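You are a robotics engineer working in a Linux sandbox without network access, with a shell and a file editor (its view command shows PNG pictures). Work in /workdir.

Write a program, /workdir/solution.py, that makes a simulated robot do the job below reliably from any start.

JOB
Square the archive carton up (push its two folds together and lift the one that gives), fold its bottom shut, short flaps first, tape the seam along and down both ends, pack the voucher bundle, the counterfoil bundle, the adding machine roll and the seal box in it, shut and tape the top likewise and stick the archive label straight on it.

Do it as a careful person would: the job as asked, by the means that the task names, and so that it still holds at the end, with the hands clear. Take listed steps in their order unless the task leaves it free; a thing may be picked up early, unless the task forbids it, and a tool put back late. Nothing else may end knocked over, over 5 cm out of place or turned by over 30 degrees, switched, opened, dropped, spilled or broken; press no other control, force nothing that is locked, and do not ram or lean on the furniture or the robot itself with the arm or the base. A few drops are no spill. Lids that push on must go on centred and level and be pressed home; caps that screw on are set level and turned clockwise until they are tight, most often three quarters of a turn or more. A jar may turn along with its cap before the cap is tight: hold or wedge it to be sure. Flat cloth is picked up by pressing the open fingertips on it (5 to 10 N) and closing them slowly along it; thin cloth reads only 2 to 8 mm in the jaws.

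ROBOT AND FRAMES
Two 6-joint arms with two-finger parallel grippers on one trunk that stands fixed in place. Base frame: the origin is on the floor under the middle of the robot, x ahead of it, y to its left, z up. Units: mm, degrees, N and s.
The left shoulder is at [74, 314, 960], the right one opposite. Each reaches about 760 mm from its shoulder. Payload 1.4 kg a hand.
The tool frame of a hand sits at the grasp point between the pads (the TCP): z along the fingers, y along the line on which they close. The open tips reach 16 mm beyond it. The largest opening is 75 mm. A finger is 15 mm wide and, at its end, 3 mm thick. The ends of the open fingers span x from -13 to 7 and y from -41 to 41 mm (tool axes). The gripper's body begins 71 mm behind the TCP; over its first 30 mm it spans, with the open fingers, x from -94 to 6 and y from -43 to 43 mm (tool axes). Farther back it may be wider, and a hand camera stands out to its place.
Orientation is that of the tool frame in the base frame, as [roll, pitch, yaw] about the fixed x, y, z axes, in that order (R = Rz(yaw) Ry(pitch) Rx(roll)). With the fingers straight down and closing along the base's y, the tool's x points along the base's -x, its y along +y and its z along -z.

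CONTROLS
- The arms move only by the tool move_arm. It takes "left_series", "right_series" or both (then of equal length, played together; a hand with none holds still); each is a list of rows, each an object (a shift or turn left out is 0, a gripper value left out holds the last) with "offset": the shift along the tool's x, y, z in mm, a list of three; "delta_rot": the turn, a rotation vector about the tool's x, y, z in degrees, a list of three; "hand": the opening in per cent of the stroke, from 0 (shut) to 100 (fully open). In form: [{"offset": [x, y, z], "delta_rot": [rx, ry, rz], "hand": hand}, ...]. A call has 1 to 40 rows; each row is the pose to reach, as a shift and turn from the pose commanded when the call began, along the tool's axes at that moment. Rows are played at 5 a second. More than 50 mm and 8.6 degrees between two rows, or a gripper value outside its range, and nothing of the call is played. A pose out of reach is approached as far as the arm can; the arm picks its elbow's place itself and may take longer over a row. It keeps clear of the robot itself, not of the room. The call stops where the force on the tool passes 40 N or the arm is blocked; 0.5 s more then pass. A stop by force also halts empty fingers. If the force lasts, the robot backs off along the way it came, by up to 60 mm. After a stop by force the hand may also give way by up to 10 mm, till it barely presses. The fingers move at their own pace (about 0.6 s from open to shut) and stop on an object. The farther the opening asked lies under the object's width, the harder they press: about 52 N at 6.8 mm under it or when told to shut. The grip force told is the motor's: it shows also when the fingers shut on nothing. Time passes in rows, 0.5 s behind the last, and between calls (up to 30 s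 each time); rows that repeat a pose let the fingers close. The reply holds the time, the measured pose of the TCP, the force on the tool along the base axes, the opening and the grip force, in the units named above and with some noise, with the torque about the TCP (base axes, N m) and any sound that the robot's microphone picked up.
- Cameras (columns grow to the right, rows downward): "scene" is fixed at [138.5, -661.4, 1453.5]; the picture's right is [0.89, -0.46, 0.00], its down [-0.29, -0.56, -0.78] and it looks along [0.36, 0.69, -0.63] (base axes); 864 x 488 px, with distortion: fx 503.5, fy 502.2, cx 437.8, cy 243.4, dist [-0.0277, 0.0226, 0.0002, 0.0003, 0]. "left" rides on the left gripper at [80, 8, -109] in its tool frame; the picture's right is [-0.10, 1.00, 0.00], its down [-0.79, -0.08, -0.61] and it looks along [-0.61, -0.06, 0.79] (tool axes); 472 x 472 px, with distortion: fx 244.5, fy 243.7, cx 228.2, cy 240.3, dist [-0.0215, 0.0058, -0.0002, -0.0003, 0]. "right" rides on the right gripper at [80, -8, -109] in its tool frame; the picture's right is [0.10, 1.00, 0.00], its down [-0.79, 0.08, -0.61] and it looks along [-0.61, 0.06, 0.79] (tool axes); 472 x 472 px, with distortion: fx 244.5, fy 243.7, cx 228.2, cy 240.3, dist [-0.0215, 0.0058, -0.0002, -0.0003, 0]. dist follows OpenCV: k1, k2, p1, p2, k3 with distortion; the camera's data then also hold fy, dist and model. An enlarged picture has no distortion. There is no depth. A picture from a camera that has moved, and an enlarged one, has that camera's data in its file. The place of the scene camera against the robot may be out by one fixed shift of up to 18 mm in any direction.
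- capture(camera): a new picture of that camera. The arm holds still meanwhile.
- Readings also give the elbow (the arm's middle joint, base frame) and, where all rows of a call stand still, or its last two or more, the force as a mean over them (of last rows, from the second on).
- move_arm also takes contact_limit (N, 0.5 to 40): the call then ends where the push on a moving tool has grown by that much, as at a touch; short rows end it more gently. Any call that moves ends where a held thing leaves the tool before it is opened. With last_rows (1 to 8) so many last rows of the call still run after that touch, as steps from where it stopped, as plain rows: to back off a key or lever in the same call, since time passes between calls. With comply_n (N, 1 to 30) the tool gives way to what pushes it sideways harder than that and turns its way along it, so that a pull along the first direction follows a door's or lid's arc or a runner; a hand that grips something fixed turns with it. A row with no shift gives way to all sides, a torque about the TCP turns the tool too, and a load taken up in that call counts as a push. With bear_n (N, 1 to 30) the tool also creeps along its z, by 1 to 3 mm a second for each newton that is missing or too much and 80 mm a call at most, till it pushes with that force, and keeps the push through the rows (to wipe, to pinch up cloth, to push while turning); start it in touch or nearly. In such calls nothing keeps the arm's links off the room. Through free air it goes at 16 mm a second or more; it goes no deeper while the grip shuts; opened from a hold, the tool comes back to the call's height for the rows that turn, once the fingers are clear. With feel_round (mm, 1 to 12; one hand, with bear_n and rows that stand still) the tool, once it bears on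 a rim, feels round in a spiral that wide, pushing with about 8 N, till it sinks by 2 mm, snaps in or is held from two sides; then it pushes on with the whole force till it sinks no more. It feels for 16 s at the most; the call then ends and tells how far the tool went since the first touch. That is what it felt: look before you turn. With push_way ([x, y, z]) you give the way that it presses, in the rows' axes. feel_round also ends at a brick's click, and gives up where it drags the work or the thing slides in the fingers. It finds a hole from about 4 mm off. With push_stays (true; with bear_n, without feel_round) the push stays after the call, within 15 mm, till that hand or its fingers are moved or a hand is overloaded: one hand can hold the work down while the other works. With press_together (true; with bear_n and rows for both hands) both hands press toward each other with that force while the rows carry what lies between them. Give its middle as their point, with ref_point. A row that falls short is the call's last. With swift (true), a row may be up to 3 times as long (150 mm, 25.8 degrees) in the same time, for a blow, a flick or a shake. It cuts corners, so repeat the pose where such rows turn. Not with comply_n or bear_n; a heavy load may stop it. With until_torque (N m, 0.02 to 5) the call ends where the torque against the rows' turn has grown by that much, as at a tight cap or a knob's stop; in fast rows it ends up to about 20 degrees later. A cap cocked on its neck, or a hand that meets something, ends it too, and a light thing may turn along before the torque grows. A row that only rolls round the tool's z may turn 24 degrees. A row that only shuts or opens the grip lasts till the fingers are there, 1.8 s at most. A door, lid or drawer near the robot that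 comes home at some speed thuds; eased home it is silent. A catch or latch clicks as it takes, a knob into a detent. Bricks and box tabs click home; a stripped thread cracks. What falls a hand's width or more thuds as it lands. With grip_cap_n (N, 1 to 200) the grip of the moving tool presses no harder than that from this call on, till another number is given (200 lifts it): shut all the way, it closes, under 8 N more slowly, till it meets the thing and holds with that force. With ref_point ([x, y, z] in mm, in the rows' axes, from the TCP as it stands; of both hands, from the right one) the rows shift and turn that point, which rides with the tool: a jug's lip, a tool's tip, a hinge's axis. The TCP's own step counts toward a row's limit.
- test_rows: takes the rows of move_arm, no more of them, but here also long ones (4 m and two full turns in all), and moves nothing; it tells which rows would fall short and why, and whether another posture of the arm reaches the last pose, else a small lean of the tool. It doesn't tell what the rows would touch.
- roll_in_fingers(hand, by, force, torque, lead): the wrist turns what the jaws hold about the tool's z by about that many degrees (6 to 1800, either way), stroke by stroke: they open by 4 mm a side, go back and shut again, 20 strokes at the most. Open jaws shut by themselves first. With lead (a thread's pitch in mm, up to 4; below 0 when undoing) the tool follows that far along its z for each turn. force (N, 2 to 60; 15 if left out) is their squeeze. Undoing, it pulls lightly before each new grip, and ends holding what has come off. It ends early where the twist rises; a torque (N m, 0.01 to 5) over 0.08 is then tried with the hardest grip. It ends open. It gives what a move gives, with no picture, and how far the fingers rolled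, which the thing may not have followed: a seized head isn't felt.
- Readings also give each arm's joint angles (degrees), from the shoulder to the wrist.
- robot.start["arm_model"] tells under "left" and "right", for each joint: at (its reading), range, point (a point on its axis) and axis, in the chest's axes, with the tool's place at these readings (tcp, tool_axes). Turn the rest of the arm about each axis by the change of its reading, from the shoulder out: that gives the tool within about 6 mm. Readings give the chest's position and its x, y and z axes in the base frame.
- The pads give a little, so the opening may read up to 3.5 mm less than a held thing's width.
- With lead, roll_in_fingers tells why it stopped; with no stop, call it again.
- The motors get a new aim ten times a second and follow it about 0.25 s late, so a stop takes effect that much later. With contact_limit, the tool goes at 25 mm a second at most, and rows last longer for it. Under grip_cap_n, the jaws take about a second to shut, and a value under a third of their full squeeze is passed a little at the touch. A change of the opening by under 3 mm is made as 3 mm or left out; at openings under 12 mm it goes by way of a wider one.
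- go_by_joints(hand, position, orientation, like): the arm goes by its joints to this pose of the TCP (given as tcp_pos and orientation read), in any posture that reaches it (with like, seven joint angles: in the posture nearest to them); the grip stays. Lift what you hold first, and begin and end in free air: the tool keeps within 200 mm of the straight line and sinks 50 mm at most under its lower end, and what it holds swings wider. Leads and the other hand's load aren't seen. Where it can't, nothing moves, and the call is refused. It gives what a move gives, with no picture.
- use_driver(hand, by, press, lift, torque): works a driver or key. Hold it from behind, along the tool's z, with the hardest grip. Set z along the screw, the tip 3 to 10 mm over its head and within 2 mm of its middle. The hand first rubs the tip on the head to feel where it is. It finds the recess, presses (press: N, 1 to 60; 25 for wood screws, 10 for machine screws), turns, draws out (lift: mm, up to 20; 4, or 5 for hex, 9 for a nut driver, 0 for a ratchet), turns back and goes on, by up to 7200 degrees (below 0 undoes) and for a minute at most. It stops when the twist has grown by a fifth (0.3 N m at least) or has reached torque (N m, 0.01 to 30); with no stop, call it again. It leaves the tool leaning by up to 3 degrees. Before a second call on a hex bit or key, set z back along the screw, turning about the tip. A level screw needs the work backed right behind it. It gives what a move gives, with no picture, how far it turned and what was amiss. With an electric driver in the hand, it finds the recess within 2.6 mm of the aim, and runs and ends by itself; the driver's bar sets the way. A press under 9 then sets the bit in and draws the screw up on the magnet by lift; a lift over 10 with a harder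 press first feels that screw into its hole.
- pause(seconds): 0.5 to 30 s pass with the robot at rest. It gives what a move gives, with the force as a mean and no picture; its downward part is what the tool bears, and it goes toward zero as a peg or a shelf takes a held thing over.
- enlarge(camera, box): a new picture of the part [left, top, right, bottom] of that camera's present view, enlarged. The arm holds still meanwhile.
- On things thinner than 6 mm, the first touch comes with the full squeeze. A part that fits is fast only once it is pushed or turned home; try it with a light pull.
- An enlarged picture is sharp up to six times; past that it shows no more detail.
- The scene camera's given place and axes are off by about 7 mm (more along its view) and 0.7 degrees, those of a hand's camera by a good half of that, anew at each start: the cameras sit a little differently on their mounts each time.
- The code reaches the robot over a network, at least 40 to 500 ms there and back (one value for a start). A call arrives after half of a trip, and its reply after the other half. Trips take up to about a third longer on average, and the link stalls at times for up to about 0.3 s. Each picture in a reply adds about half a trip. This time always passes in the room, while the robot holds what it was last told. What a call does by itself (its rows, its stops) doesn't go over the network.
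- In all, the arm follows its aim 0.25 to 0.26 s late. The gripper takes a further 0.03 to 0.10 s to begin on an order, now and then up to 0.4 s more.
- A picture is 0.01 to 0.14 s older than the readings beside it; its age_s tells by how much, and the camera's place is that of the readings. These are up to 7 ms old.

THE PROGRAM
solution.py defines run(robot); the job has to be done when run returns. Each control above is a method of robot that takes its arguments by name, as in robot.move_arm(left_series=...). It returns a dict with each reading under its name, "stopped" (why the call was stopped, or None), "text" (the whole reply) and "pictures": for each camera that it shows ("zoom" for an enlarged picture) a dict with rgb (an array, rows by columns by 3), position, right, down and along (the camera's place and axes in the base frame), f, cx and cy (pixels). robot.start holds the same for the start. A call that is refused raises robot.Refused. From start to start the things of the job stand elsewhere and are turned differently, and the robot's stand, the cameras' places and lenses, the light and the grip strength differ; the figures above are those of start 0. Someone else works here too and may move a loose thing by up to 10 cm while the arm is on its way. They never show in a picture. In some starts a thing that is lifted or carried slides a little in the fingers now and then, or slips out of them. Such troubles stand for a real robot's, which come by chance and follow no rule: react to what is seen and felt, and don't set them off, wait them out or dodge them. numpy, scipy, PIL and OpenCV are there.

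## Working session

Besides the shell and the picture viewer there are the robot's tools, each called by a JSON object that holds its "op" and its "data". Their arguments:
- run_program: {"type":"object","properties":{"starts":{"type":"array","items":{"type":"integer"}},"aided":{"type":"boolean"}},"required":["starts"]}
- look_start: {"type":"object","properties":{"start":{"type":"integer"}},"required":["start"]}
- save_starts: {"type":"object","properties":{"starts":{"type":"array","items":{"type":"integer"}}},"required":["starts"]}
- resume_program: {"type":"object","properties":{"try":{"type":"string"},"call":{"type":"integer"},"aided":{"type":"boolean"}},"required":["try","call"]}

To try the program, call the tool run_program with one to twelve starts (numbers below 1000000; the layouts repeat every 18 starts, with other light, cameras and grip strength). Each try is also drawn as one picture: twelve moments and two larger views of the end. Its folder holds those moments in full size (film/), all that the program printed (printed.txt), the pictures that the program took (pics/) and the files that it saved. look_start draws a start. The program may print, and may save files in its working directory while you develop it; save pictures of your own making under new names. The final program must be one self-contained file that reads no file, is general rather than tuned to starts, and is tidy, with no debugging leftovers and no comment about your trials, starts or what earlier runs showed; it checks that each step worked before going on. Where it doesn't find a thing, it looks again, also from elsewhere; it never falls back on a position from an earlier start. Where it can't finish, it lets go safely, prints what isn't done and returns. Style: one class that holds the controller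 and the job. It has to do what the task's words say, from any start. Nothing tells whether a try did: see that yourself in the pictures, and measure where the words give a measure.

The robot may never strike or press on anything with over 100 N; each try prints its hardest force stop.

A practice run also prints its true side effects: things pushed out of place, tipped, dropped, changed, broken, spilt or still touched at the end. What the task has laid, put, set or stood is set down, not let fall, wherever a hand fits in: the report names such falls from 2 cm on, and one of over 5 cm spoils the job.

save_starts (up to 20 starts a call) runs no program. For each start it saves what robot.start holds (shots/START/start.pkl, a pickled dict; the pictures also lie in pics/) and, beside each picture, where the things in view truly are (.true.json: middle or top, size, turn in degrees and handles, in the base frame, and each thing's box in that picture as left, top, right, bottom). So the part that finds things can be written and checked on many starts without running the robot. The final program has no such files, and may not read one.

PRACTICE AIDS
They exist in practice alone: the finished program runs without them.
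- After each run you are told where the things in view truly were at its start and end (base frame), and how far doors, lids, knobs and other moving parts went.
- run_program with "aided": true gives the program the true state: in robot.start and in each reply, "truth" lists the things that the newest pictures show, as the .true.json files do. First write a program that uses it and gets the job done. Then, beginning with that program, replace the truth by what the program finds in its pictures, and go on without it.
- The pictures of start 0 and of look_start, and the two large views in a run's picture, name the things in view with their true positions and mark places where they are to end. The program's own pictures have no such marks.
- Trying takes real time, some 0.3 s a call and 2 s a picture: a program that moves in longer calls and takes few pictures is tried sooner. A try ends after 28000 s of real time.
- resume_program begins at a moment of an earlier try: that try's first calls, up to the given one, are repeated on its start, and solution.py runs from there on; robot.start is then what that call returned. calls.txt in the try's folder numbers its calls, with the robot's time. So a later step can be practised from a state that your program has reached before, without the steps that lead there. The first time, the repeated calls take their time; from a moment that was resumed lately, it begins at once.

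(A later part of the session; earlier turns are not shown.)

```bash
cd /workdir; cat src/b_motion.py
```

```text
class CartonJob:
    """The controller of both arms, their eyes and the job. A step that goes wrong raises RuntimeError."""

    def __init__(self, robot):
        self.robot = robot
        self.arms = both(lambda hand: self.read_model(robot.start, hand))
        self.scene = SimpleNamespace(mount=np.eye(4), shot=None)
        self.obstacles, self.white = {}, {}
        self.places, self.shapes, self.latest = {}, {}, []
        self.note(robot.start)
        for hand in HANDS:
            self.adopt(hand)
        self.scene.shot = self.read_picture('scene', robot.start['pictures']['scene'])

    # ------------------------------------------------------------------ the arms' model

    @staticmethod
    def read_model(start, hand):
        model, joints, chest = start['arm_model'][hand], [0, 1, 3, 4, 5, 6], vec(*start['chest position'])
        u, _, vt = np.linalg.svd(np.array(model['tool_axes']).T)
        limits = np.array(model['range'], float)[joints].T
        limits[0, 2] = LEAST_ELBOW
        return SimpleNamespace(
            zero=np.array(model['at'])[joints], limits=limits,
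            points=np.array(model['point'])[joints] + chest, axes=unit(np.array(model['axis'])[joints]),
            tool=pose(u @ vt, model['tcp'] + chest), offsets=np.zeros(6), base=np.zeros(3), flex=1.,
            mount=np.eye(4), load=NO_LOAD)

    def links(self, hand, q):
        """How each link has moved from the model's posture."""
        arm, link, links = self.arms[hand], np.eye(4), []
        for axis, point, angle in zip(arm.axes, arm.points, q - arm.zero):
            link = link @ pose(rot(*axis * angle), point, point)
            links.append(link)
        return links

    def read_pose(self, hand, q):
        """The tool's pose as the robot reads it at these joint angles."""
        return self.links(hand, q)[-1] @ self.arms[hand].tool

    def sag(self, hand, q):
        """The angles by which the links bend under their own weight."""
        arm, links = self.arms[hand], self.links(hand, q)
        centres = np.vstack([(arm.points[1:4] + arm.points[2:5]) / 2, arm.points[5],
                             arm.points[5] + 50 * arm.tool[:3, 2]])
        torque, moment, mass = np.zeros(6), np.zeros(3), 0
        for i, link_mass in ((5, .7), (4, .4), (3, .45), (2, 1.), (1, 1.5)):
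            moment, mass = moment + link_mass * apply(links[i], centres[i - 1]), mass + link_mass
            lever = (moment - mass * apply(links[i], arm.points[i])) / 1000
            torque[i] = cross(lever, (0, 0, -9.81)) @ (links[i][:3, :3] @ arm.axes[i])
        return FLEX * torque + PLAY * np.tanh(torque / .1)

    def bend(self, hand, q):
        return self.arms[hand].offsets + self.arms[hand].flex * self.sag(hand, q)

    def true_pose(self, hand, q):
        return shifted(self.read_pose(hand, q + self.bend(hand, q)), *self.arms[hand].base)

    def jacobian(self, hand, q, point=(0, 0, 0)):
        """The tool's pose, and how a point of it shifts (m) and turns for a radian of each joint."""
        arm, links = self.arms[hand], self.links(hand, q)
        tool = links[-1] @ arm.tool
        place, columns = apply(tool, point), []
        for link, axis, on_axis in zip(links, arm.axes, arm.points):
            axis = link[:3, :3] @ axis
            columns.append([*cross(axis, place - apply(link, on_axis)) / 1000, *axis])
        return tool, np.array(columns).T

    def inverse_kinematics(self, hand, target, q, rounds=30):
        """The joint angles near q for a true pose, and by how much they miss it; the turn yields before the place."""
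        arm = self.arms[hand]
        low, high = arm.limits + vec([3], [-3])
        q = np.clip(q, low, high)
        for i in range(rounds):
            if i < 2 or i % 3 == 0:
                bend = self.bend(hand, q)
            tool, slope = self.jacobian(hand, q + bend)
            slope *= vec(1000, 1000, 1000, 35, 35, 35)[:, None]
            shift, turn = target[:3, 3] - arm.base - tool[:3, 3], rotvec(target[:3, :3] @ tool[:3, :3].T)
            error, step = np.r_[shift, 35 * np.radians(turn)], np.zeros(6)
            for _ in range(2):
                slope[:, (q <= low) & (step < 0) | (q >= high) & (step > 0)] = 0
                damping = 20 + 30 * np.linalg.norm(error)
                step = np.degrees(np.linalg.solve(slope.T @ slope + damping * np.eye(6), slope.T @ error))
            if abs(step).max() < .01:
                break
            q = np.clip(q + step * min(1, 25 / abs(step).max()), low, high)
        return q, vec(np.linalg.norm(shift), np.linalg.norm(turn))

    def posture(self, hand, target):
        """The best joint angles for a pose, and by how much they miss it."""
        arm = self.arms[hand]
        reach = target[:3, 3] - arm.points[0]
        heading = vec(-SIDE[hand] * np.degrees(np.arctan2(reach[1], reach[0])), 0, 0, 0, 0, 0)
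        found = []
        for seed in (arm.goal_q, *(heading + p for p in POSTURES)):
            found.append(self.inverse_kinematics(hand, target, seed))
            if found[-1][1].sum() < 1:
                break
        return min(found, key=lambda item: item[1].sum())

    def strain(self, hand, way, room=6, opening=None, others=None):
        """How badly the hand would follow these poses: 0 if it reaches all of them with room to spare."""
        q, worst = self.posture(hand, way[0])[0], 0
        for target in way:
            q, miss = self.inverse_kinematics(hand, target, q)
            worst = max(worst, miss.sum() + max(0, room - self.clearance(self.balls(hand, q, opening), others)))
        return worst

    @staticmethod
    def best(options, cost, enough=1.):
        """The first option whose cost is small enough, else the one that costs least."""
        tried = []
        for option in options:
            tried.append((cost(option), len(tried), option))
            if tried[-1][0] <= enough:
                break
        return min(tried)[2]

    def balls(self, hand, q, opening=None):
        """Balls that fill the arm and what it holds; those of the two fingers come first."""
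        arm = self.arms[hand]
        links = self.links(hand, q + arm.offsets)
        opening = arm.opening if opening is None else opening
        spread = np.outer(opening / 2 + .6 * FINGER[:, 3], (0, 1, 0, 0))
        tool = np.vstack([FINGER + spread, FINGER - spread, PALM, arm.load.balls])
        tool[:, :3] = apply(links[-1] @ arm.tool, tool[:, :3])
        _, shoulder, elbow, wrist, knuckle, _ = map(apply, links, arm.points)
        housing = elbow + 50 * cross(unit(wrist - elbow), links[2][:3, :3] @ arm.axes[2])
        balls = np.vstack([tool, [*knuckle, 40], [*knuckle - 40 * links[4][:3, :3] @ arm.axes[4], 38],
                           np.c_[np.linspace(housing, wrist, 6), [74, 72, 60, 50, 44, 42]],
                           np.c_[np.linspace(shoulder, elbow, 5), [48, 48, 46, 52, 70]]])
        return balls + (*arm.base, 0)

    def add_obstacle(self, name, p, points):
        """Keep clear of the box, square to the pose p, that holds these points of its frame."""
        low, high = np.min(points, axis=0), np.max(points, axis=0)
        self.obstacles[name] = (p @ frame(*(low + high) / 2), (high - low) / 2)

    def clearance(self, balls, others=None):
        """The least room between these balls and the obstacles or other balls."""
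        room = 999
        for centre, half in self.obstacles.values():
            outside = abs((balls[:, :3] - centre[:3, 3]) @ centre[:3, :3]) - half
            distance = np.linalg.norm(np.maximum(outside, 0), axis=1) + np.minimum(outside.max(1), 0)
            room = min(room, (distance - balls[:, 3]).min())
        if others is not None:
            room = min(room, (cdist(balls[:, :3], others[:, :3]) - balls[:, 3:] - others[:, 3]).min())
        return room

    # ------------------------------------------------------------------ motion

    def call(self, control, **arguments):
        reply = getattr(self.robot, control)(**arguments)
        self.note(reply)
        if reply['stopped']:
            for hand in HANDS:
                self.adopt(hand)
                if f'({hand} hand): the held thing left' in reply['stopped']:
                    self.release(hand)
            raise RuntimeError(reply['stopped'])
        return reply

    def note(self, reply):
        for hand, arm in self.arms.items():
            if hand + '_tcp_pos' in reply:
                arm.q = np.array(reply[hand + '_joint angles'])[[0, 1, 3, 4, 5, 6]]
                arm.opening, arm.force = reply[hand + '_opening'], vec(*reply[hand + '_wrist_force'])

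    def where(self, hand):
        return self.true_pose(hand, self.arms[hand].q)

    def goal(self, hand):
        return self.true_pose(hand, self.arms[hand].goal_q)

    def held_up(self, hand):
        return self.where(hand)[2, 3] - self.goal(hand)[2, 3]

    def adopt(self, hand):
        """Take the measured pose as the commanded one, as the robot does at a stop."""
        arm = self.arms[hand]
        arm.goal_q, arm.command, arm.exact = arm.q.copy(), self.read_pose(hand, arm.q), False
        arm.push, arm.trim, arm.next_trim = np.zeros(3), np.zeros(6), np.zeros(6)

    def release(self, hand):
        """Note that what the hand held now lies beneath it."""
        arm, (x, y, _) = self.arms[hand], self.where(hand)[:3, 3]
        if arm.load.name in GOODS:
            board, half = self.obstacles['goods board']
            height = BOARD if (abs(apply(inverse(board), (x, y, 0))) < half)[:2].all() else DESK
            self.places[arm.load.name] = pose(self.places[arm.load.name][:3, :3], (x, y, height))
        arm.load = NO_LOAD

    def anchor(self, hand):
        """In free air, give an absolute command, so that the commanded pose is known exactly."""
        arm = self.arms[hand]
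        command = self.command(hand, arm.goal_q, np.zeros(3), np.zeros(6))
        angles = Rotation.from_matrix(command[:3, :3]).as_euler('xyz', degrees=True)
        try:
            self.call('go_by_joints', hand=hand, position=command[:3, 3].tolist(), orientation=angles.tolist(),
                      like=np.insert(arm.goal_q, 2, 0).tolist())
        except self.robot.Refused:
            return
        arm.command, arm.exact = command, True
        arm.push, arm.trim, arm.next_trim = np.zeros(3), np.zeros(6), np.zeros(6)

    def command(self, hand, q, push, trim):
        """The pose to command so that the soft arm, at q, carries its load and pushes with this force."""
        load = self.arms[hand].load
        torque = push @ self.jacobian(hand, q, load.contact)[1][:3]
        if load.weight:
            torque += load.weight * self.jacobian(hand, q, load.middle)[1][2]
        return self.read_pose(hand, q + GIVE * torque + trim)

    def firm(self, hand, normal=None):
        """With the next move, make up for the arm's lag, except along the normal of what it touches."""
        arm = self.arms[hand]
        lag = arm.goal_q - arm.q
        if normal is not None:
            slope = normal @ self.jacobian(hand, arm.q, arm.load.contact)[1][:3]
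            lag = lag - GIVE * slope * (slope @ lag) / (slope @ (GIVE * slope))
        most = GIVE * (8, 8, 8, 2, 2, 2)
        arm.next_trim = np.clip(arm.trim + .8 * lag, -most, most)

    def plan(self, ways, speed, spin, least):
        """The joint angles of each row along straight lines through the hands' waypoints."""
        count = max(map(len, ways.values()))
        ways = {hand: [self.goal(hand)] + way + way[-1:] * (count - len(way)) for hand, way in ways.items()}
        rows = {hand: [self.arms[hand].goal_q] for hand in ways}
        for i in range(count):
            length = max((apart(*way[i:i + 2]) * 5 / (speed, spin)).max() for way in ways.values())
            steps = max(least, int(np.ceil(length - 1e-3)))
            for (hand, way), j in itertools.product(ways.items(), range(steps)):
                target = blend(way[i], way[i + 1], (j + 1) / steps)
                q, miss = self.inverse_kinematics(hand, target, rows[hand][-1])
                if (miss > (10, 35)).any():
                    raise RuntimeError(f'the {hand} hand cannot reach {target[:3, 3].round()}')
                rows[hand].append(q)
        return rows

    def move(self, left=None, right=None, speed=200, spin=40, least=1, **options):
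        """Move the hands along straight lines through true poses, one or a list of them for each."""
        ways = {hand: way if isinstance(way, list) else [way]
                for hand, way in zip(HANDS, (left, right)) if way is not None}
        self.play(self.plan(ways, speed, spin, least), **options)

    def play(self, rows, push=None, opening=None, hold=0, **options):
        """Play rows of joint angles. A hand's push (N) grows evenly on the way and stays after it."""
        states = {}
        for hand, angles in rows.items():
            arm = self.arms[hand]
            force = (push or {}).get(hand, arm.push)
            if not np.any(force) and np.any(arm.push):
                arm.next_trim = np.zeros(6)
            states[hand] = np.c_[angles, np.linspace(np.r_[arm.push, arm.trim], np.r_[force, arm.next_trim],
                                                     len(angles))]
        steps = [both(lambda hand: (None, self.arms[hand].command))]
        for i in range(1, len(angles)):
            for parts in itertools.count(1):
                new = [{hand: (state, self.command(hand, *np.split(state, (6, 9))))
                        for hand, state in ((h, s[i - 1] + (s[i] - s[i - 1]) * t) for h, s in states.items())}
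                       for t in np.linspace(0, 1, parts + 1)[1:]]
                if parts > 8 or all((apart(a[hand][1], b[hand][1]) < (49, 8.4)).all()
                                    for a, b in zip(steps[-1:] + new, new) for hand in rows):
                    break
            steps += new
        steps = steps[1:] + steps[-1:] * hold
        for chunk in np.array_split(steps, -(-len(steps) // 40)):
            series = {hand + '_series': [self.row(hand, step[hand][1], opening) for step in chunk] for hand in rows}
            self.call('move_arm', **series, **options)
            for hand in rows:
                arm = self.arms[hand]
                (arm.goal_q, arm.push, arm.trim), arm.command = np.split(chunk[-1][hand][0], (6, 9)), chunk[-1][hand][1]

    def row(self, hand, command, opening):
        change = inverse(self.arms[hand].command) @ command
        row = {'offset': change[:3, 3].tolist(), 'delta_rot': rotvec(change[:3, :3]).tolist()}
        if opening and hand in opening:
            row['hand'] = float(np.clip(opening[hand] / .75, 0, 100))
        return row

    def grip(self, hand, opening, cap=200):
        """Open the fingers to so many mm, or shut them with a force of cap at most."""
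        arm = self.arms[hand]
        self.call('move_arm', grip_cap_n=cap, **{hand + '_series': [self.row(hand, arm.command, {hand: opening})]})
        return arm.opening

    def route(self, hand, start, end, opening, others):
        """Postures that lead from start to end, clear of the obstacles and of other balls."""
        arm, ends = self.arms[hand], (start, end)
        rooms = [self.clearance(self.balls(hand, q, opening), others) for q in ends]

        def clear(way):
            return all(self.clearance(self.balls(hand, q, opening), others)
                       >= min(18, *(room - 1 + abs(q - e).max() / 2 for room, e in zip(rooms, ends)))
                       for a, b in zip(way, way[1:]) for q in np.linspace(a, b, int(abs(b - a).max() / 3) + 2)[1:])

        def detours():
            yield []
            for d in (40, 80, 130, 190):
                up, back = ([self.inverse_kinematics(hand, away(self.true_pose(hand, q)), q)[0] for q in ends]
                            for away in (lambda p: shifted(p, -.2 * d, 0, d), lambda p: backed(p, .6 * d)))
                yield from (up[:1], up[1:], up, [back[0], up[1]], [up[0], back[1]], back)
            random = np.random.default_rng(0)
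            for _ in range(300):
                spread = random.uniform(.3, 1.5) * vec(15, 25, 25, 25, 20, 15)
                yield [np.clip(random.normal(q, spread), arm.limits[0] + 3, arm.limits[1] - 3) for q in ends]

        for via in detours():
            if clear([start, *via, end]):
                return np.array([start, *via, end])
        raise RuntimeError(f'the {hand} hand finds no free way')

    def travel(self, left=None, right=None, opening=None):
        """Go through free air to a pose or a posture for each hand; an idle hand makes room."""
        ends = {hand: end if np.ndim(end) == 1 else self.posture(hand, end)[0]
                for hand, end in zip(HANDS, (left, right)) if end is not None}
        for hand, arm in self.arms.items():
            if hand not in ends and not (arm.push.any() or arm.load.name) and abs(arm.goal_q - PARKED).max() > 10:
                ends[hand] = PARKED
        widths = both(lambda hand: max(self.arms[hand].opening, (opening or {}).get(hand, 0)))
        now = both(lambda hand: self.arms[hand].goal_q)

        def leg(hands, postures):
            still = self.balls(OTHER[hands[0]], postures[OTHER[hands[0]]]) if len(hands) == 1 else None
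            ways = {hand: self.route(hand, postures[hand], ends[hand], widths[hand], still) for hand in hands}
            turns = {hand: np.r_[0, np.cumsum(abs(np.diff(ways[hand], axis=0)).max(1) + 1e-6)] for hand in hands}
            count = int(max(turn[-1] for turn in turns.values()) / 7) + 3
            return {hand: np.array([np.interp(np.linspace(0, turn[-1], count), turn, joint)
                                    for joint in ways[hand].T]).T for hand, turn in turns.items()}

        legs = [leg(list(ends), now)]
        if len(ends) == 2:
            rooms = [self.room_between(*pair) for pair in zip(*map(legs[0].get, HANDS))]
            if min(rooms) < min(15, rooms[0] - 2, rooms[-1] - 2):
                first = max(HANDS, key=lambda hand: self.room_between(**{**now, hand: ends[hand]}))
                legs = [leg([first], now), leg([OTHER[first]], {**now, first: ends[first]})]
        for hand in ends:
            self.arms[hand].next_trim = np.zeros(6)
        for rows in legs:
            self.play(rows, opening=opening, push=FREE)
        for hand in ends:
            if not self.arms[hand].exact and self.clearance(self.balls(hand, ends[hand])) > 12:
                self.anchor(hand)

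    def room_between(self, left, right):
        a, b = self.balls('left', left), self.balls('right', right)
        return (cdist(a[:, :3], b[:, :3]) - a[:, 3:] - b[:, 3]).min()

    # ------------------------------------------------------------------ pictures

    def read_picture(self, camera, picture):
        u, _, vt = np.linalg.svd(np.c_[picture['right'], picture['down'], picture['along']])
        lens = np.array([[picture['f'], 0, picture['cx']], [0, picture.get('fy', picture['f']), picture['cy']],
                         [0, 0, 1]])
        shot = SimpleNamespace(camera=camera, rgb=np.ascontiguousarray(picture['rgb']), lens=lens,
                               dist=vec(*picture.get('dist', [0] * 5)), told=pose(u @ vt, picture['position']),
                               q=both(lambda hand: self.arms[hand].q), free=None,
                               opening=both(lambda hand: self.arms[hand].opening))
        if camera != 'scene':
            shot.told = inverse(self.read_pose(camera, shot.q[camera])) @ shot.told
        self.place_picture(shot)
        return shot

    def camera_pose(self, shot):
        if shot.camera == 'scene':
            return shot.told @ self.scene.mount
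        return self.true_pose(shot.camera, shot.q[shot.camera]) @ shot.told @ self.arms[shot.camera].mount

    def place_picture(self, shot):
        """Work out the camera's true pose, and which pixels the arms leave free."""
        shot.pose, free = self.camera_pose(shot), np.ones(shot.rgb.shape[:2], np.uint8)
        if shot.camera != 'scene':
            tool = self.true_pose(shot.camera, shot.q[shot.camera])
            finger = np.array([(9, -3, 18), (-5, -3, 18), (9, 6, 18), (-5, 6, 18), (9, -3, -60), (9, 30, -60),
                               (-96, -3, -55), (-96, 24, -55)]) + (0, shot.opening[shot.camera] / 2, 0)
            body = list(itertools.product((-96, 9), (-53, 53), (-58, -135)))
            for part in (finger, finger * (1, -1, 1), body):
                outline = cv2.convexHull(project(shot, apply(tool, part)).round().astype(np.int32))
                cv2.fillConvexPoly(free, outline, 0)
        for hand in HANDS:
            balls = self.balls(hand, shot.q[hand], shot.opening[hand])
            if hand == shot.camera:
                balls = balls[2 * len(FINGER) + len(PALM) + len(self.arms[hand].load.balls):]
            for ball in balls:
                sight = ball[:3] - shot.pose[:3, 3]
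                if sight @ shot.pose[:3, 2] > .5 * np.linalg.norm(sight) > .6 * ball[3]:
                    axes = facing(sight, shot.pose[:3, 0] + .01)[:, :2].T * (1.15 * ball[3] + 4)
                    rim = ball[:3] + np.c_[cos(np.arange(0, 360, 30)), sin(np.arange(0, 360, 30))] @ axes
                    cv2.fillConvexPoly(free, np.clip(project(shot, rim), -9000, 9000).round().astype(np.int32), 0)
        shot.free = cv2.erode(free, np.ones((5, 5)), borderValue=0)

    def capture(self, hand):
        return self.read_picture(hand, self.call('capture', camera=hand)['pictures'][hand])

    def enlarge(self, centre, radius):
        """Pictures of a place by the scene camera: one, or none if it does not see the place."""
        shot = self.scene.shot
        self.place_picture(shot)
        size, pixel = shot.rgb.shape[1::-1], project(shot, centre)
        half = shot.lens[0, 0] * radius / np.linalg.norm(shot.pose[:3, 3] - centre)
        low, high = np.clip([pixel - half, pixel + half], 0, size).astype(int)
        if min(high - low) < max(20, half / 2):
            return []
        reply = self.call('enlarge', camera='scene', box=[*low.tolist(), *high.tolist()])
        return [self.read_picture('scene', reply['pictures']['zoom'])]

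    def survey(self):
        """Pictures of the desk from many postures, taken well above anything that stands on it."""
        self.add_obstacle('deck', frame(), ((-150, -500, 600), (150, 500, 890)))
        self.add_obstacle('desk', frame(), ((250, -1000, 600), (1200, 1000, DESK + 100)))
        self.add_obstacle('leaflet', LEAFLET, ((-360, -170, 45), (360, 170, 65)))
        shots = []
        for i, q in enumerate(SURVEY):
            self.travel(vec(*q), vec(*q), SHUT)
            shots += [self.capture(hand) for hand in HANDS]
            if i in (3, 5):
                shots += self.enlarge(vec(740, -70, 880), 300) + self.enlarge(vec(470, -90, 770), 520)
        return shots
```

```bash
cd /workdir; cat src/d_sight.py src/e_erect.py
```

```text
    # ------------------------------------------------------------------ finding things

    def likeness(self, shots, shape, p, moves, step):
        """How well the pictures show the shape at the pose p after each of these moves (x, y, z, yaw): 0 to 1."""
        turns, which = np.unique(moves[:, 3], return_inverse=True)
        turns = np.array([p[:3, :3] @ rot(z=yaw) for yaw in turns])
        centres = apply(p, moves[:, :3])
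        size = np.ptp(corners(shape), axis=0).max()
        sums, counts = np.zeros((2, len(moves))), np.zeros((2, len(moves)))
        for shot in shots:
            blur = np.clip(.5 * step * shot.lens[0, 0] / np.linalg.norm(shot.pose[:3, 3] - p[:3, 3]), .6, 12)
            image = cv2.GaussianBlur(shot.rgb.astype(np.float32), (0, 0), blur) / self.white[shot.camera]
            image = np.dstack([image, shot.free.astype(np.float32)])

            def pixels(points):
                places = np.einsum('tij,nj->tni', turns, points)[which] + centres[:, None]
                return project(shot, places).astype(np.float32)

            edges, spots = samples(shape, apply(inverse(p), shot.pose[:3, 3]), size / (8 if step > 2 else 20))
            if not len(edges) or not len(spots):
                continue
            at = pixels(edges[:, :3])
            across = (pixels(edges[:, :3] + edges[:, 3:]) - at)[..., ::-1] * np.float32([1, -1])
            across *= (.6 + blur) / (np.linalg.norm(across, axis=2, keepdims=True) + 1e-6)
            a, b, inside = (cv2.remap(image, where, None, cv2.INTER_LINEAR)
                            for where in (at + across, at - across, pixels(spots[:, :3])))
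            contrast = np.linalg.norm((a - b)[..., :3], axis=2)
            tint = np.log(inside[..., :3] + .03) - np.log(spots[:, 3:] + .03)
            shade = tint.mean(2, keepdims=True)
            fit = np.exp(-(((tint - shade) / .17) ** 2).sum(2) - (shade[..., 0] / .9) ** 2)
            for i, (value, free) in enumerate(((contrast / (contrast + .15), a[..., 3] * b[..., 3]),
                                               (fit, inside[..., 3]))):
                sums[i] += (value * free).mean(1)
                counts[i] += free.mean(1)
        return (.65, .35) @ (sums / (counts + .15)) * np.clip(counts[0] / .45, 0, 1)

    def locate(self, shots, shape, guess, reach=25, turn=10, lift=0):
        """The pose near the guess at which the pictures show the shape best, and how well they do."""
        radius = np.linalg.norm(corners(shape)[:, :2], axis=1).max()

        def search(p, step, *spans):
            grids = (np.linspace(-span, span, 2 * int(np.ceil(span / unit_step - .01)) + 1)
                     for span, unit_step in zip(spans, (step, step, step, np.degrees(1.5 * step / radius))))
            moves, found = np.array(list(itertools.product(*grids))), []
            scores = np.concatenate([self.likeness(shots, shape, p, part, step)
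                                     for part in np.array_split(moves, len(moves) // 3000 + 1)])
            while scores.max() > -1 and len(found) < 4:
                best = moves[scores.argmax()]
                found.append((p @ frame(*best), scores.max()))
                scores[np.linalg.norm(moves[:, :2] - best[:2], axis=1) < 2.5 * step] = -1
            return found

        step = np.clip(reach / 8, 3, min(radius / 5, 13))
        found = search(guess, step, reach, reach, lift, turn)
        while step > .7:
            spans = step, step, step * (lift > 0), np.degrees(1.5 * step / radius) * (turn > 0)
            step /= 2 if step < 5 else 2.5
            found = sorted((search(p, step, *spans)[0] for p, _ in found), key=lambda item: -item[1])
            found = found[:3 if step > 2.5 else 1]
        return found[0]

    def level(self, shots, height):
        """Shift the frame in which the arms and cameras were calibrated up by height."""
        for arm in self.arms.values():
            arm.base = arm.base + (0, 0, height)
        told = self.scene.shot.told
        self.scene.mount = inverse(told) @ shifted(told @ self.scene.mount, z=height)
        for shot in shots:
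            self.place_picture(shot)

    def search(self, shots, options, turn):
        """Which of these (shape, pose) the pictures show, there or a hand's width off: (score, index, pose)."""
        found = []
        for index, (shape, guess) in enumerate(options):
            for reach, most, doubt in ((24, 12, 0), (120, 180, .03)):
                p, score = self.locate(shots, shape, guess, reach, min(turn, most))
                found.append((score - doubt, index, p))
        return max(found, key=lambda item: item[0])

    def hide_behind_carton(self, shots, place):
        """Do not use the scene camera's pixels where the carton stands in front of a place."""
        centre, half = self.obstacles['carton']
        box = apply(centre, half * list(itertools.product((-1, 1), repeat=3)))
        for shot in shots:
            if shot.camera == 'scene' and np.diff(cdist([shot.pose[:3, 3]], [centre[:3, 3], place])) > 50:
                cv2.fillConvexPoly(shot.free, cv2.convexHull(project(shot, box).round().astype(np.int32)), 0)

    def viewpoints(self, hands, centre, distance, attempt):
        """Postures with room round them from which the hands' cameras see a place; others at each attempt."""
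        postures, others = {}, None
        for hand in hands:
            options = (pose(leaning(-SIDE[hand] * (heading + (0, -22, 18)[attempt % 3]), lean), centre,
                            (15, 0, distance * part - 109))
                       for part in (1, .85, 1.15) for lean in (48, 38, 58, 28) for heading in (62, 45, 25, 80, 0))
            view = self.best(options, lambda p: self.strain(hand, [p], 25, 0, others), 3)
            postures[hand] = self.posture(hand, view)[0]
            others = self.balls(hand, postures[hand], 0)
        return postures

    def find(self, name, options, hands=HANDS, turn=25, shots=None):
        """Look for a thing, from several sides if need be; note where it is, and tell which (shape, pose) it has."""
        guess = options[0][1]
        points = np.vstack([apply(p, corners(shape)) for shape, p in options])
        centre, radius = (points.min(0) + points.max(0)) / 2, np.linalg.norm(np.ptp(points, axis=0)) / 2
        self.add_obstacle(name, guess, apply(inverse(guess), points))
        for attempt in range(4):
            if attempt or not shots:
                distance = np.clip(2.1 * radius + 40 * attempt, 280, 400)
                postures = self.viewpoints(hands, centre, distance, attempt)
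                if not self.attempt(self.travel, *map(postures.get, HANDS), SHUT):
                    continue
                shots = [self.capture(hand) for hand in hands] + self.enlarge(centre, radius + 120)
            if 'carton' in self.obstacles:
                self.hide_behind_carton(shots, centre)
            score, index, p = self.search(shots, options, turn)
            expected = (apart(p, options[index][1]) < (8, 5)).all()
            if score + .06 * expected > {'carton': .32, 'label': .55}.get(name, .37):
                self.places[name], self.shapes[name], self.latest = p, options[index][0], shots
                self.add_obstacle(name, p, corners(self.shapes[name]))
                return index
        raise RuntimeError(f'the {name} is not to be seen')

    def look_round(self):
        """Calibrate, find all things of the job and choose the place of work between them."""
        shots = self.survey()
        leaflet = self.calibrate(shots)
        shots = [shots[i] for i in (0, 1, 2, 3, 4, 5, 6, 7, 10, 11, -2, -1)]
        label = self.locate(shots, LABEL_SHAPE, frame(405, -375, 834), 190, 10)[0]
        label = self.locate(shots, LABEL_SHAPE, label, 12, 4, 18)[0]
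        self.level(shots, 840 - label[2, 3])
        leaflet = self.locate(shots, LEAFLET_SHAPE, shifted(leaflet, z=840 - label[2, 3]), 200, 3)[0]
        self.add_obstacle('leaflet', leaflet, ((-210, -160, -20), (210, 151, 0)))
        self.add_obstacle('desk', frame(), ((250, -1000, 600), (1200, 1000, DESK)))
        self.find('label', [(LABEL_SHAPE, shifted(label, z=840 - label[2, 3]))], ['right'], 10, shots)
        feeder = self.places['feeder'] = shifted(self.places['label'], z=DESK - 840)
        self.add_obstacle('feeder', feeder, ((-33, -60, 0), (86, 60, 87)))
        self.add_obstacle('tape board', feeder, ((-58, -235, 0), (222, 95, 12)))
        self.add_obstacle('tape sign', feeder, ((212, -235, 0), (222, 95, 28)))
        self.find('gun', [(GUN_SHAPE, feeder @ frame(97, -213, 41, -90))], ['right'], 15, shots)
        for name, good in GOODS.items():
            turn = 0 if good[0][0] == good[0][1] else 90
            guess = self.locate(shots, good_shape(*good), frame(510, 270, BOARD), 200, turn)[0]
            self.find(name, [(good_shape(*good), guess)], ['left'], turn, shots)
        voucher, counterfoil = (self.places[name][:3, 3] for name in list(GOODS)[:2])
        board = pose(facing((0, 0, 1), voucher - counterfoil), (voucher + counterfoil) / 2)
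        self.add_obstacle('goods board', board, ((-142, -80, -12), (142, 80, 0)))
        self.find('carton', [(FLAT_SHAPE, frame(455, 40, DESK))], HANDS, 35, shots)

        right = feeder[1, 3] + 95
        left = apply(board, [(x, y, 0) for x in (-140, 140) for y in (-80, 80)])[:, 1].min()
        near, far = feeder[0, 3] - 88, apply(leaflet, (0, -151, 0))[0]
        y = right + 288 + np.clip((left - right - 460) / 3, 0, 20)
        self.places['flat'] = frame(min(480 - .3 * max(y, 0), far - 130), y, DESK)
        self.places['work'] = frame(np.clip(440, near + 112, far - 150), np.clip(-30, right + 144, left - 146))

    # ------------------------------------------------------------------ squaring and turning the carton

    def find_carton(self, guess=None, shape=None):
        self.find('carton', [(shape or self.shapes['carton'], self.places['carton'] if guess is None else guess)])

    def attempt(self, action, *arguments):
        """Do an action, and tell whether it went through; if not, let go."""
        try:
            action(*arguments)
            return True
        except (RuntimeError, self.robot.Refused) as trouble:
            print(f'Trouble: {trouble}')
            self.let_go()
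            return False

    def persist(self, action, *arguments):
        """Try an action till it goes through, four times at most."""
        if not any(self.attempt(action, *arguments) for _ in range(3)):
            action(*arguments)

    def let_go(self):
        """Stop pushing, open the fingers unless they carry something, and draw back and up from what they touch."""
        busy = [hand for hand, arm in self.arms.items()
                if arm.push.any() or arm.load.name or self.clearance(self.balls(hand, arm.q)) < 15]
        for hand in busy:
            arm = self.arms[hand]
            with suppress(RuntimeError, self.robot.Refused):
                self.move(**{hand: self.where(hand)}, push=FREE, least=3)
                if arm.opening > 1 and not arm.load.name:
                    self.grip(hand, arm.opening + 12)
                away = backed(self.where(hand), 30)
                self.move(**{hand: [away, shifted(away, -10, 0, 60)]}, speed=80)

    def change(self, action, shape, height, place='carton'):
        """Repeat an action till the carton is seen to have this shape, with its middle at this height."""
        for _ in range(3):
            self.attempt(action)
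            p = shifted(self.places[place], z=height - self.places[place][2, 3])
            if self.find('carton', [(shape, p), (self.shapes['carton'], self.places['carton'])]) == 0:
                return
        raise RuntimeError('the carton does not take its shape')

    def approach(self, ways, opening=SHUT, speed=60):
        """Travel to the first pose of each hand's way to the carton, then follow the rest of it."""
        self.travel(opening=opening, **{hand: way[0] for hand, way in ways.items()})
        self.move(**{hand: way[1:] for hand, way in ways.items()}, speed=speed)

    def press(self, push, **options):
        """Stay, and let the hands' pushes grow or fade."""
        self.move(**{hand: self.goal(hand) for hand in push}, push=push, **{'least': 3, **options})

    def slide_flat(self):
        """Slide the flat carton under two fingertips to where both of its folds can be reached."""
        start, end = self.places['carton'], self.places['flat']
        fingers = {'left': pose(leaning(-30, 20), (0, 60, 11), TIP), 'right': pose(leaning(30, 20), (0, -200, 14), TIP)}
        self.approach(both(lambda hand: [shifted(start @ fingers[hand], z=up) for up in (45, 0)]))
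        self.press(both(lambda hand: (0, 0, -5)))
        shifts = both(lambda hand: ((end - start) @ fingers[hand])[:3, 3])
        self.move(**both(lambda hand: [blend(start, end, t) @ fingers[hand] for t in (.25, .5, .75, 1)]), speed=50,
                  push=both(lambda hand: 2 * shifts[hand] / (np.linalg.norm(shifts[hand]) + 5) + (0, 0, -5)))
        for _ in range(2):
            for hand in HANDS:
                self.firm(hand, vec(0, 0, 1))
            self.press(both(lambda hand: self.arms[hand].push))
        self.press(FREE)
        self.move(**both(lambda hand: shifted(end @ fingers[hand], z=50)), speed=100)
        self.find_carton(end)

    def push_folds(self):
        """Squeeze the two folds, lift the right one, and bend the walls past square so that they spring back to it."""
        for _ in range(3):
            if (abs(self.places['carton'] - self.places['flat'])[:2, [0, 3]] > ((1, 18), (.07, 7))).any():
                self.slide_flat()
        flat = self.places['carton']
        axes = flat[:3, :3]

        def left(y, z):
            return flat @ pose(rot(x=-29) @ facing((.1, 0, -1), (-1, 0, 0)), (0, y, z), (3, 3, 15))

        def right(y, z, roll=0., lean=2., outward=.15, height=12.):
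            return flat @ pose(rot(x=-lean) @ facing((outward, 0, -1), (-cos(roll), -sin(roll), 0)), (0, y, z),
                               (-(2 + height) * sin(roll), (3 + .29 * height) * cos(roll), 14 - height))

        def arc(angle):
            return right(-106 - 153 * cos(angle), 6 + 153 * sin(angle), np.interp(angle, (35, 70), (0, 85)),
                         np.interp(angle, (60, 85, 110, 150), (2, 14, 14, 0)), .15 + angle / 400,
                         np.interp(angle, (14, 45, 90), (11, 16, 20)))

        self.approach({'left': [left(126, z) for z in (70, 20, -2)], 'right': [right(-274, z) for z in (80, 30, 11)]})
        self.press({'left': (0, 0, -3), 'right': (0, 0, -1)})
        self.move(left(108, -2), right(-256, 11), speed=25, hold=2)
        self.move(left(111, -2), right(-259, 11), least=3, push={'left': axes @ (0, -5, -3), 'right': axes @ (0, 5, 0)})
        self.move(right=right(-256, 50), speed=25)
        for force in (14, 20, 26):
            self.press({'left': axes @ (0, -force, -5), 'right': axes @ (0, force, -2)}, least=4)
        for first, last, across, down in ((14, 25, 14, 4), (25, 40, 9, 4), (40, 70, 6, 8), (70, 88, 3.5, 14)):
            self.move(self.goal('left'), [arc(angle) for angle in np.linspace(first, last, 4)[1:]], speed=70,
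                      push={'left': axes @ (0, -.6 * across, -1), 'right': axes @ (0, across, -down)})
        self.move([left(130, 12), left(150, 70), left(290, 200)], push=FREE)
        for first, last, across, down in ((88, 100, 1, 13), (100, 115, 0, 7), (115, 132, 0, 6)):
            self.move(right=[arc(angle) for angle in np.linspace(first, last, 4)[1:]], speed=70,
                      push={'right': axes @ (0, across, -down)})
        self.call('pause', seconds=6)
        self.move(right=[arc(115), arc(100), shifted(arc(90), 0, -30, 30)], speed=80, push=FREE)

    def square_up(self):
        self.find_carton()
        self.change(self.push_folds, lying(tube_shape()), LYING)

    def upend(self, height):
        """Lift the lying carton by its upper flap and stand it on its far end, at the place of work."""
        carton, work, length = self.places['carton'], self.places['work'], height - DESK + 105

        def way(hand, side, slant):
            def pinch(place, tilt, yaw=0.):
                along, aside = vec(cos(tilt), 0, -sin(tilt)), vec(0, SIDE[hand], 0)
                return pose(rot(z=yaw) @ facing(cos(slant) * along - sin(slant) * aside, aside), place)

            def arc(tilt, up):
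                return apply(work, (151 * sin(tilt) - length * cos(tilt) - 76, side,
                                    DESK + length * sin(tilt) + 151 * cos(tilt) + up))

            start, yaw = apply(carton, (-105, side, 80)), yaw_of(carton)
            lifted = [pinch([*(start + (arc(70, 0) - start) * part)[:2], arc(tilt, 22)[2]], tilt, yaw * (1 - part))
                      for tilt, part in ((12, 0), (30, .25), (50, .6), (70, 1))]
            lowered = [pinch(arc(tilt, up), min(tilt, 85)) for tilt, up in ((78, 0), (84, -2), (90, -2))]
            return [backed(pinch(start, 12, yaw), 45), pinch(start, 12, yaw)] + lifted + lowered

        del self.obstacles['carton']
        options = [(hand, SIDE[hand] * side, slant) for side in (40, 70, 0) for hand in HANDS for slant in (30, 15, 45)]
        hand, side, slant = self.best(options, lambda option: self.strain(option[0], way(*option), 10, 34))
        poses = way(hand, side, slant)
        self.add_obstacle('carton', carton, ((-121, -115, -77), (height - DESK, 115, 79)))
        self.approach({hand: poses[:2]}, {hand: 34}, 80)
        if self.grip(hand, 0) < .8:
            raise RuntimeError('the fingers missed the flap')
        self.move(**{hand: poses[2:6]}, speed=80, spin=30)
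        self.move(**{hand: poses[6:]}, speed=35, spin=20)
        self.grip(hand, 22)
        self.move(**{hand: [backed(poses[-1], 40), shifted(backed(poses[-1], 50), z=45)]}, speed=80)

    def stand_tube(self):
        self.change(lambda: self.upend(ON_FLAPS), tube_shape(), ON_FLAPS, 'work')

    def tumble(self):
        """Clamp the carton by its end walls and lay it down with its open end toward the robot."""
        carton = self.places['carton']

        def clamp(hand, x, z, turn, out=0.):
            pitch = 55 - turn * (hand == 'left')
            slant = min(24, np.degrees(np.arcsin(.22 / cos(pitch)))) if hand == 'left' else 23
            inward, along = vec(0, -SIDE[hand], 0), vec(sin(pitch), 0, -cos(pitch))
            return carton @ pose(facing(cos(slant) * inward + sin(slant) * along, along),
                                 (x, SIDE[hand] * (112 + out), z + DESK - ON_FLAPS), (-2, 0, 14))

        self.approach(both(lambda hand: [clamp(hand, -58, 130, 0, out) for out in (25, 1)]), {'left': 46, 'right': 0})
        self.press(both(lambda hand: carton[:3, :3] @ (0, -10 * SIDE[hand], .5)), least=4)
        way = ((0, -58, 18), (20, -48, 18), (45, -11, 18), (70, 14, 18), (84, 14, 12), (84, 14, 0), (86, 14, -3))
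        self.move(**both(lambda hand: [clamp(hand, x, 130 * cos(turn) + 134 * sin(turn) + up, turn)
                                       for turn, x, up in way]), speed=70, spin=25, least=2)
        self.move(**both(lambda hand: clamp(hand, 14, 134, 86)), push=FREE, least=3)
        self.move(**both(lambda hand: clamp(hand, 14, 142, 80, 20)))

    def turn_over(self):
        self.change(self.tumble, lying(tube_shape(bottom=TAPED)), LYING)
        self.change(lambda: self.upend(UPRIGHT), tube_shape(bottom=TAPED), UPRIGHT, 'work')

    def twist(self, turn):
        """Turn the standing carton about its middle between two fingers: left by its sides, right by its ends."""
        carton = self.places['carton']
        fingers = ({'left': (leaning(-75, 36, -15), (77, 80), (1, 0, 0)),
                    'right': (leaning(15, 30), (-77, -85), (-1, 0, 0))} if turn > 0 else
                   {'left': (leaning(-60, 28, -25), (12, 113), (0, 1, 0)),
                    'right': (leaning(15, 28, 15), (-12, -113), (0, -1, 0))})
        drift = np.clip((self.places['work'] - carton)[:2, 3], -15, 15)

        def swung(part):
            return shifted(carton, *part * drift) @ frame(yaw=part * (turn + 2 * np.sign(turn)))

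        def finger(hand, part, out, up=0):
            rotation, place, normal = fingers[hand]
            tool = pose(rotation, (*place, LID - 28), TIP)
            edges = apply(tool, FINGER_EDGES)
            inside = ((edges - (*place, 0)) @ normal)[edges[:, 2] < LID].min()
            return swung(part) @ shifted(tool, *vec(*normal) * (out - inside) + (0, 0, up))

        def squeeze(part):
            return both(lambda hand: swung(part)[:3, :3] @ fingers[hand][2] * (-4 if turn < 0 else 0))

        self.approach(both(lambda hand: [finger(hand, 0, *at) for at in ((22, 60), (18, 0), (1, 0))]), speed=100)
        self.press(squeeze(0))
        self.move(**both(lambda hand: [finger(hand, part / 6, 0) for part in range(7)]), speed=60, push=squeeze(1))
        self.places['carton'] = shifted(carton, *drift) @ frame(yaw=turn)
        self.press(FREE)
        self.move(**both(lambda hand: [finger(hand, 1, 20), finger(hand, 1, 30, 70)]))

    def swivel(self, yaw, within=6):
        for _ in range(4):
            turn = yaw - yaw_of(self.places['carton'])
            if abs(turn) < within:
                return
            self.attempt(self.twist, turn)
            self.find('carton', [(self.shapes['carton'], self.places['carton'])], turn=max(25, abs(turn)))
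        raise RuntimeError('the carton does not turn')
```

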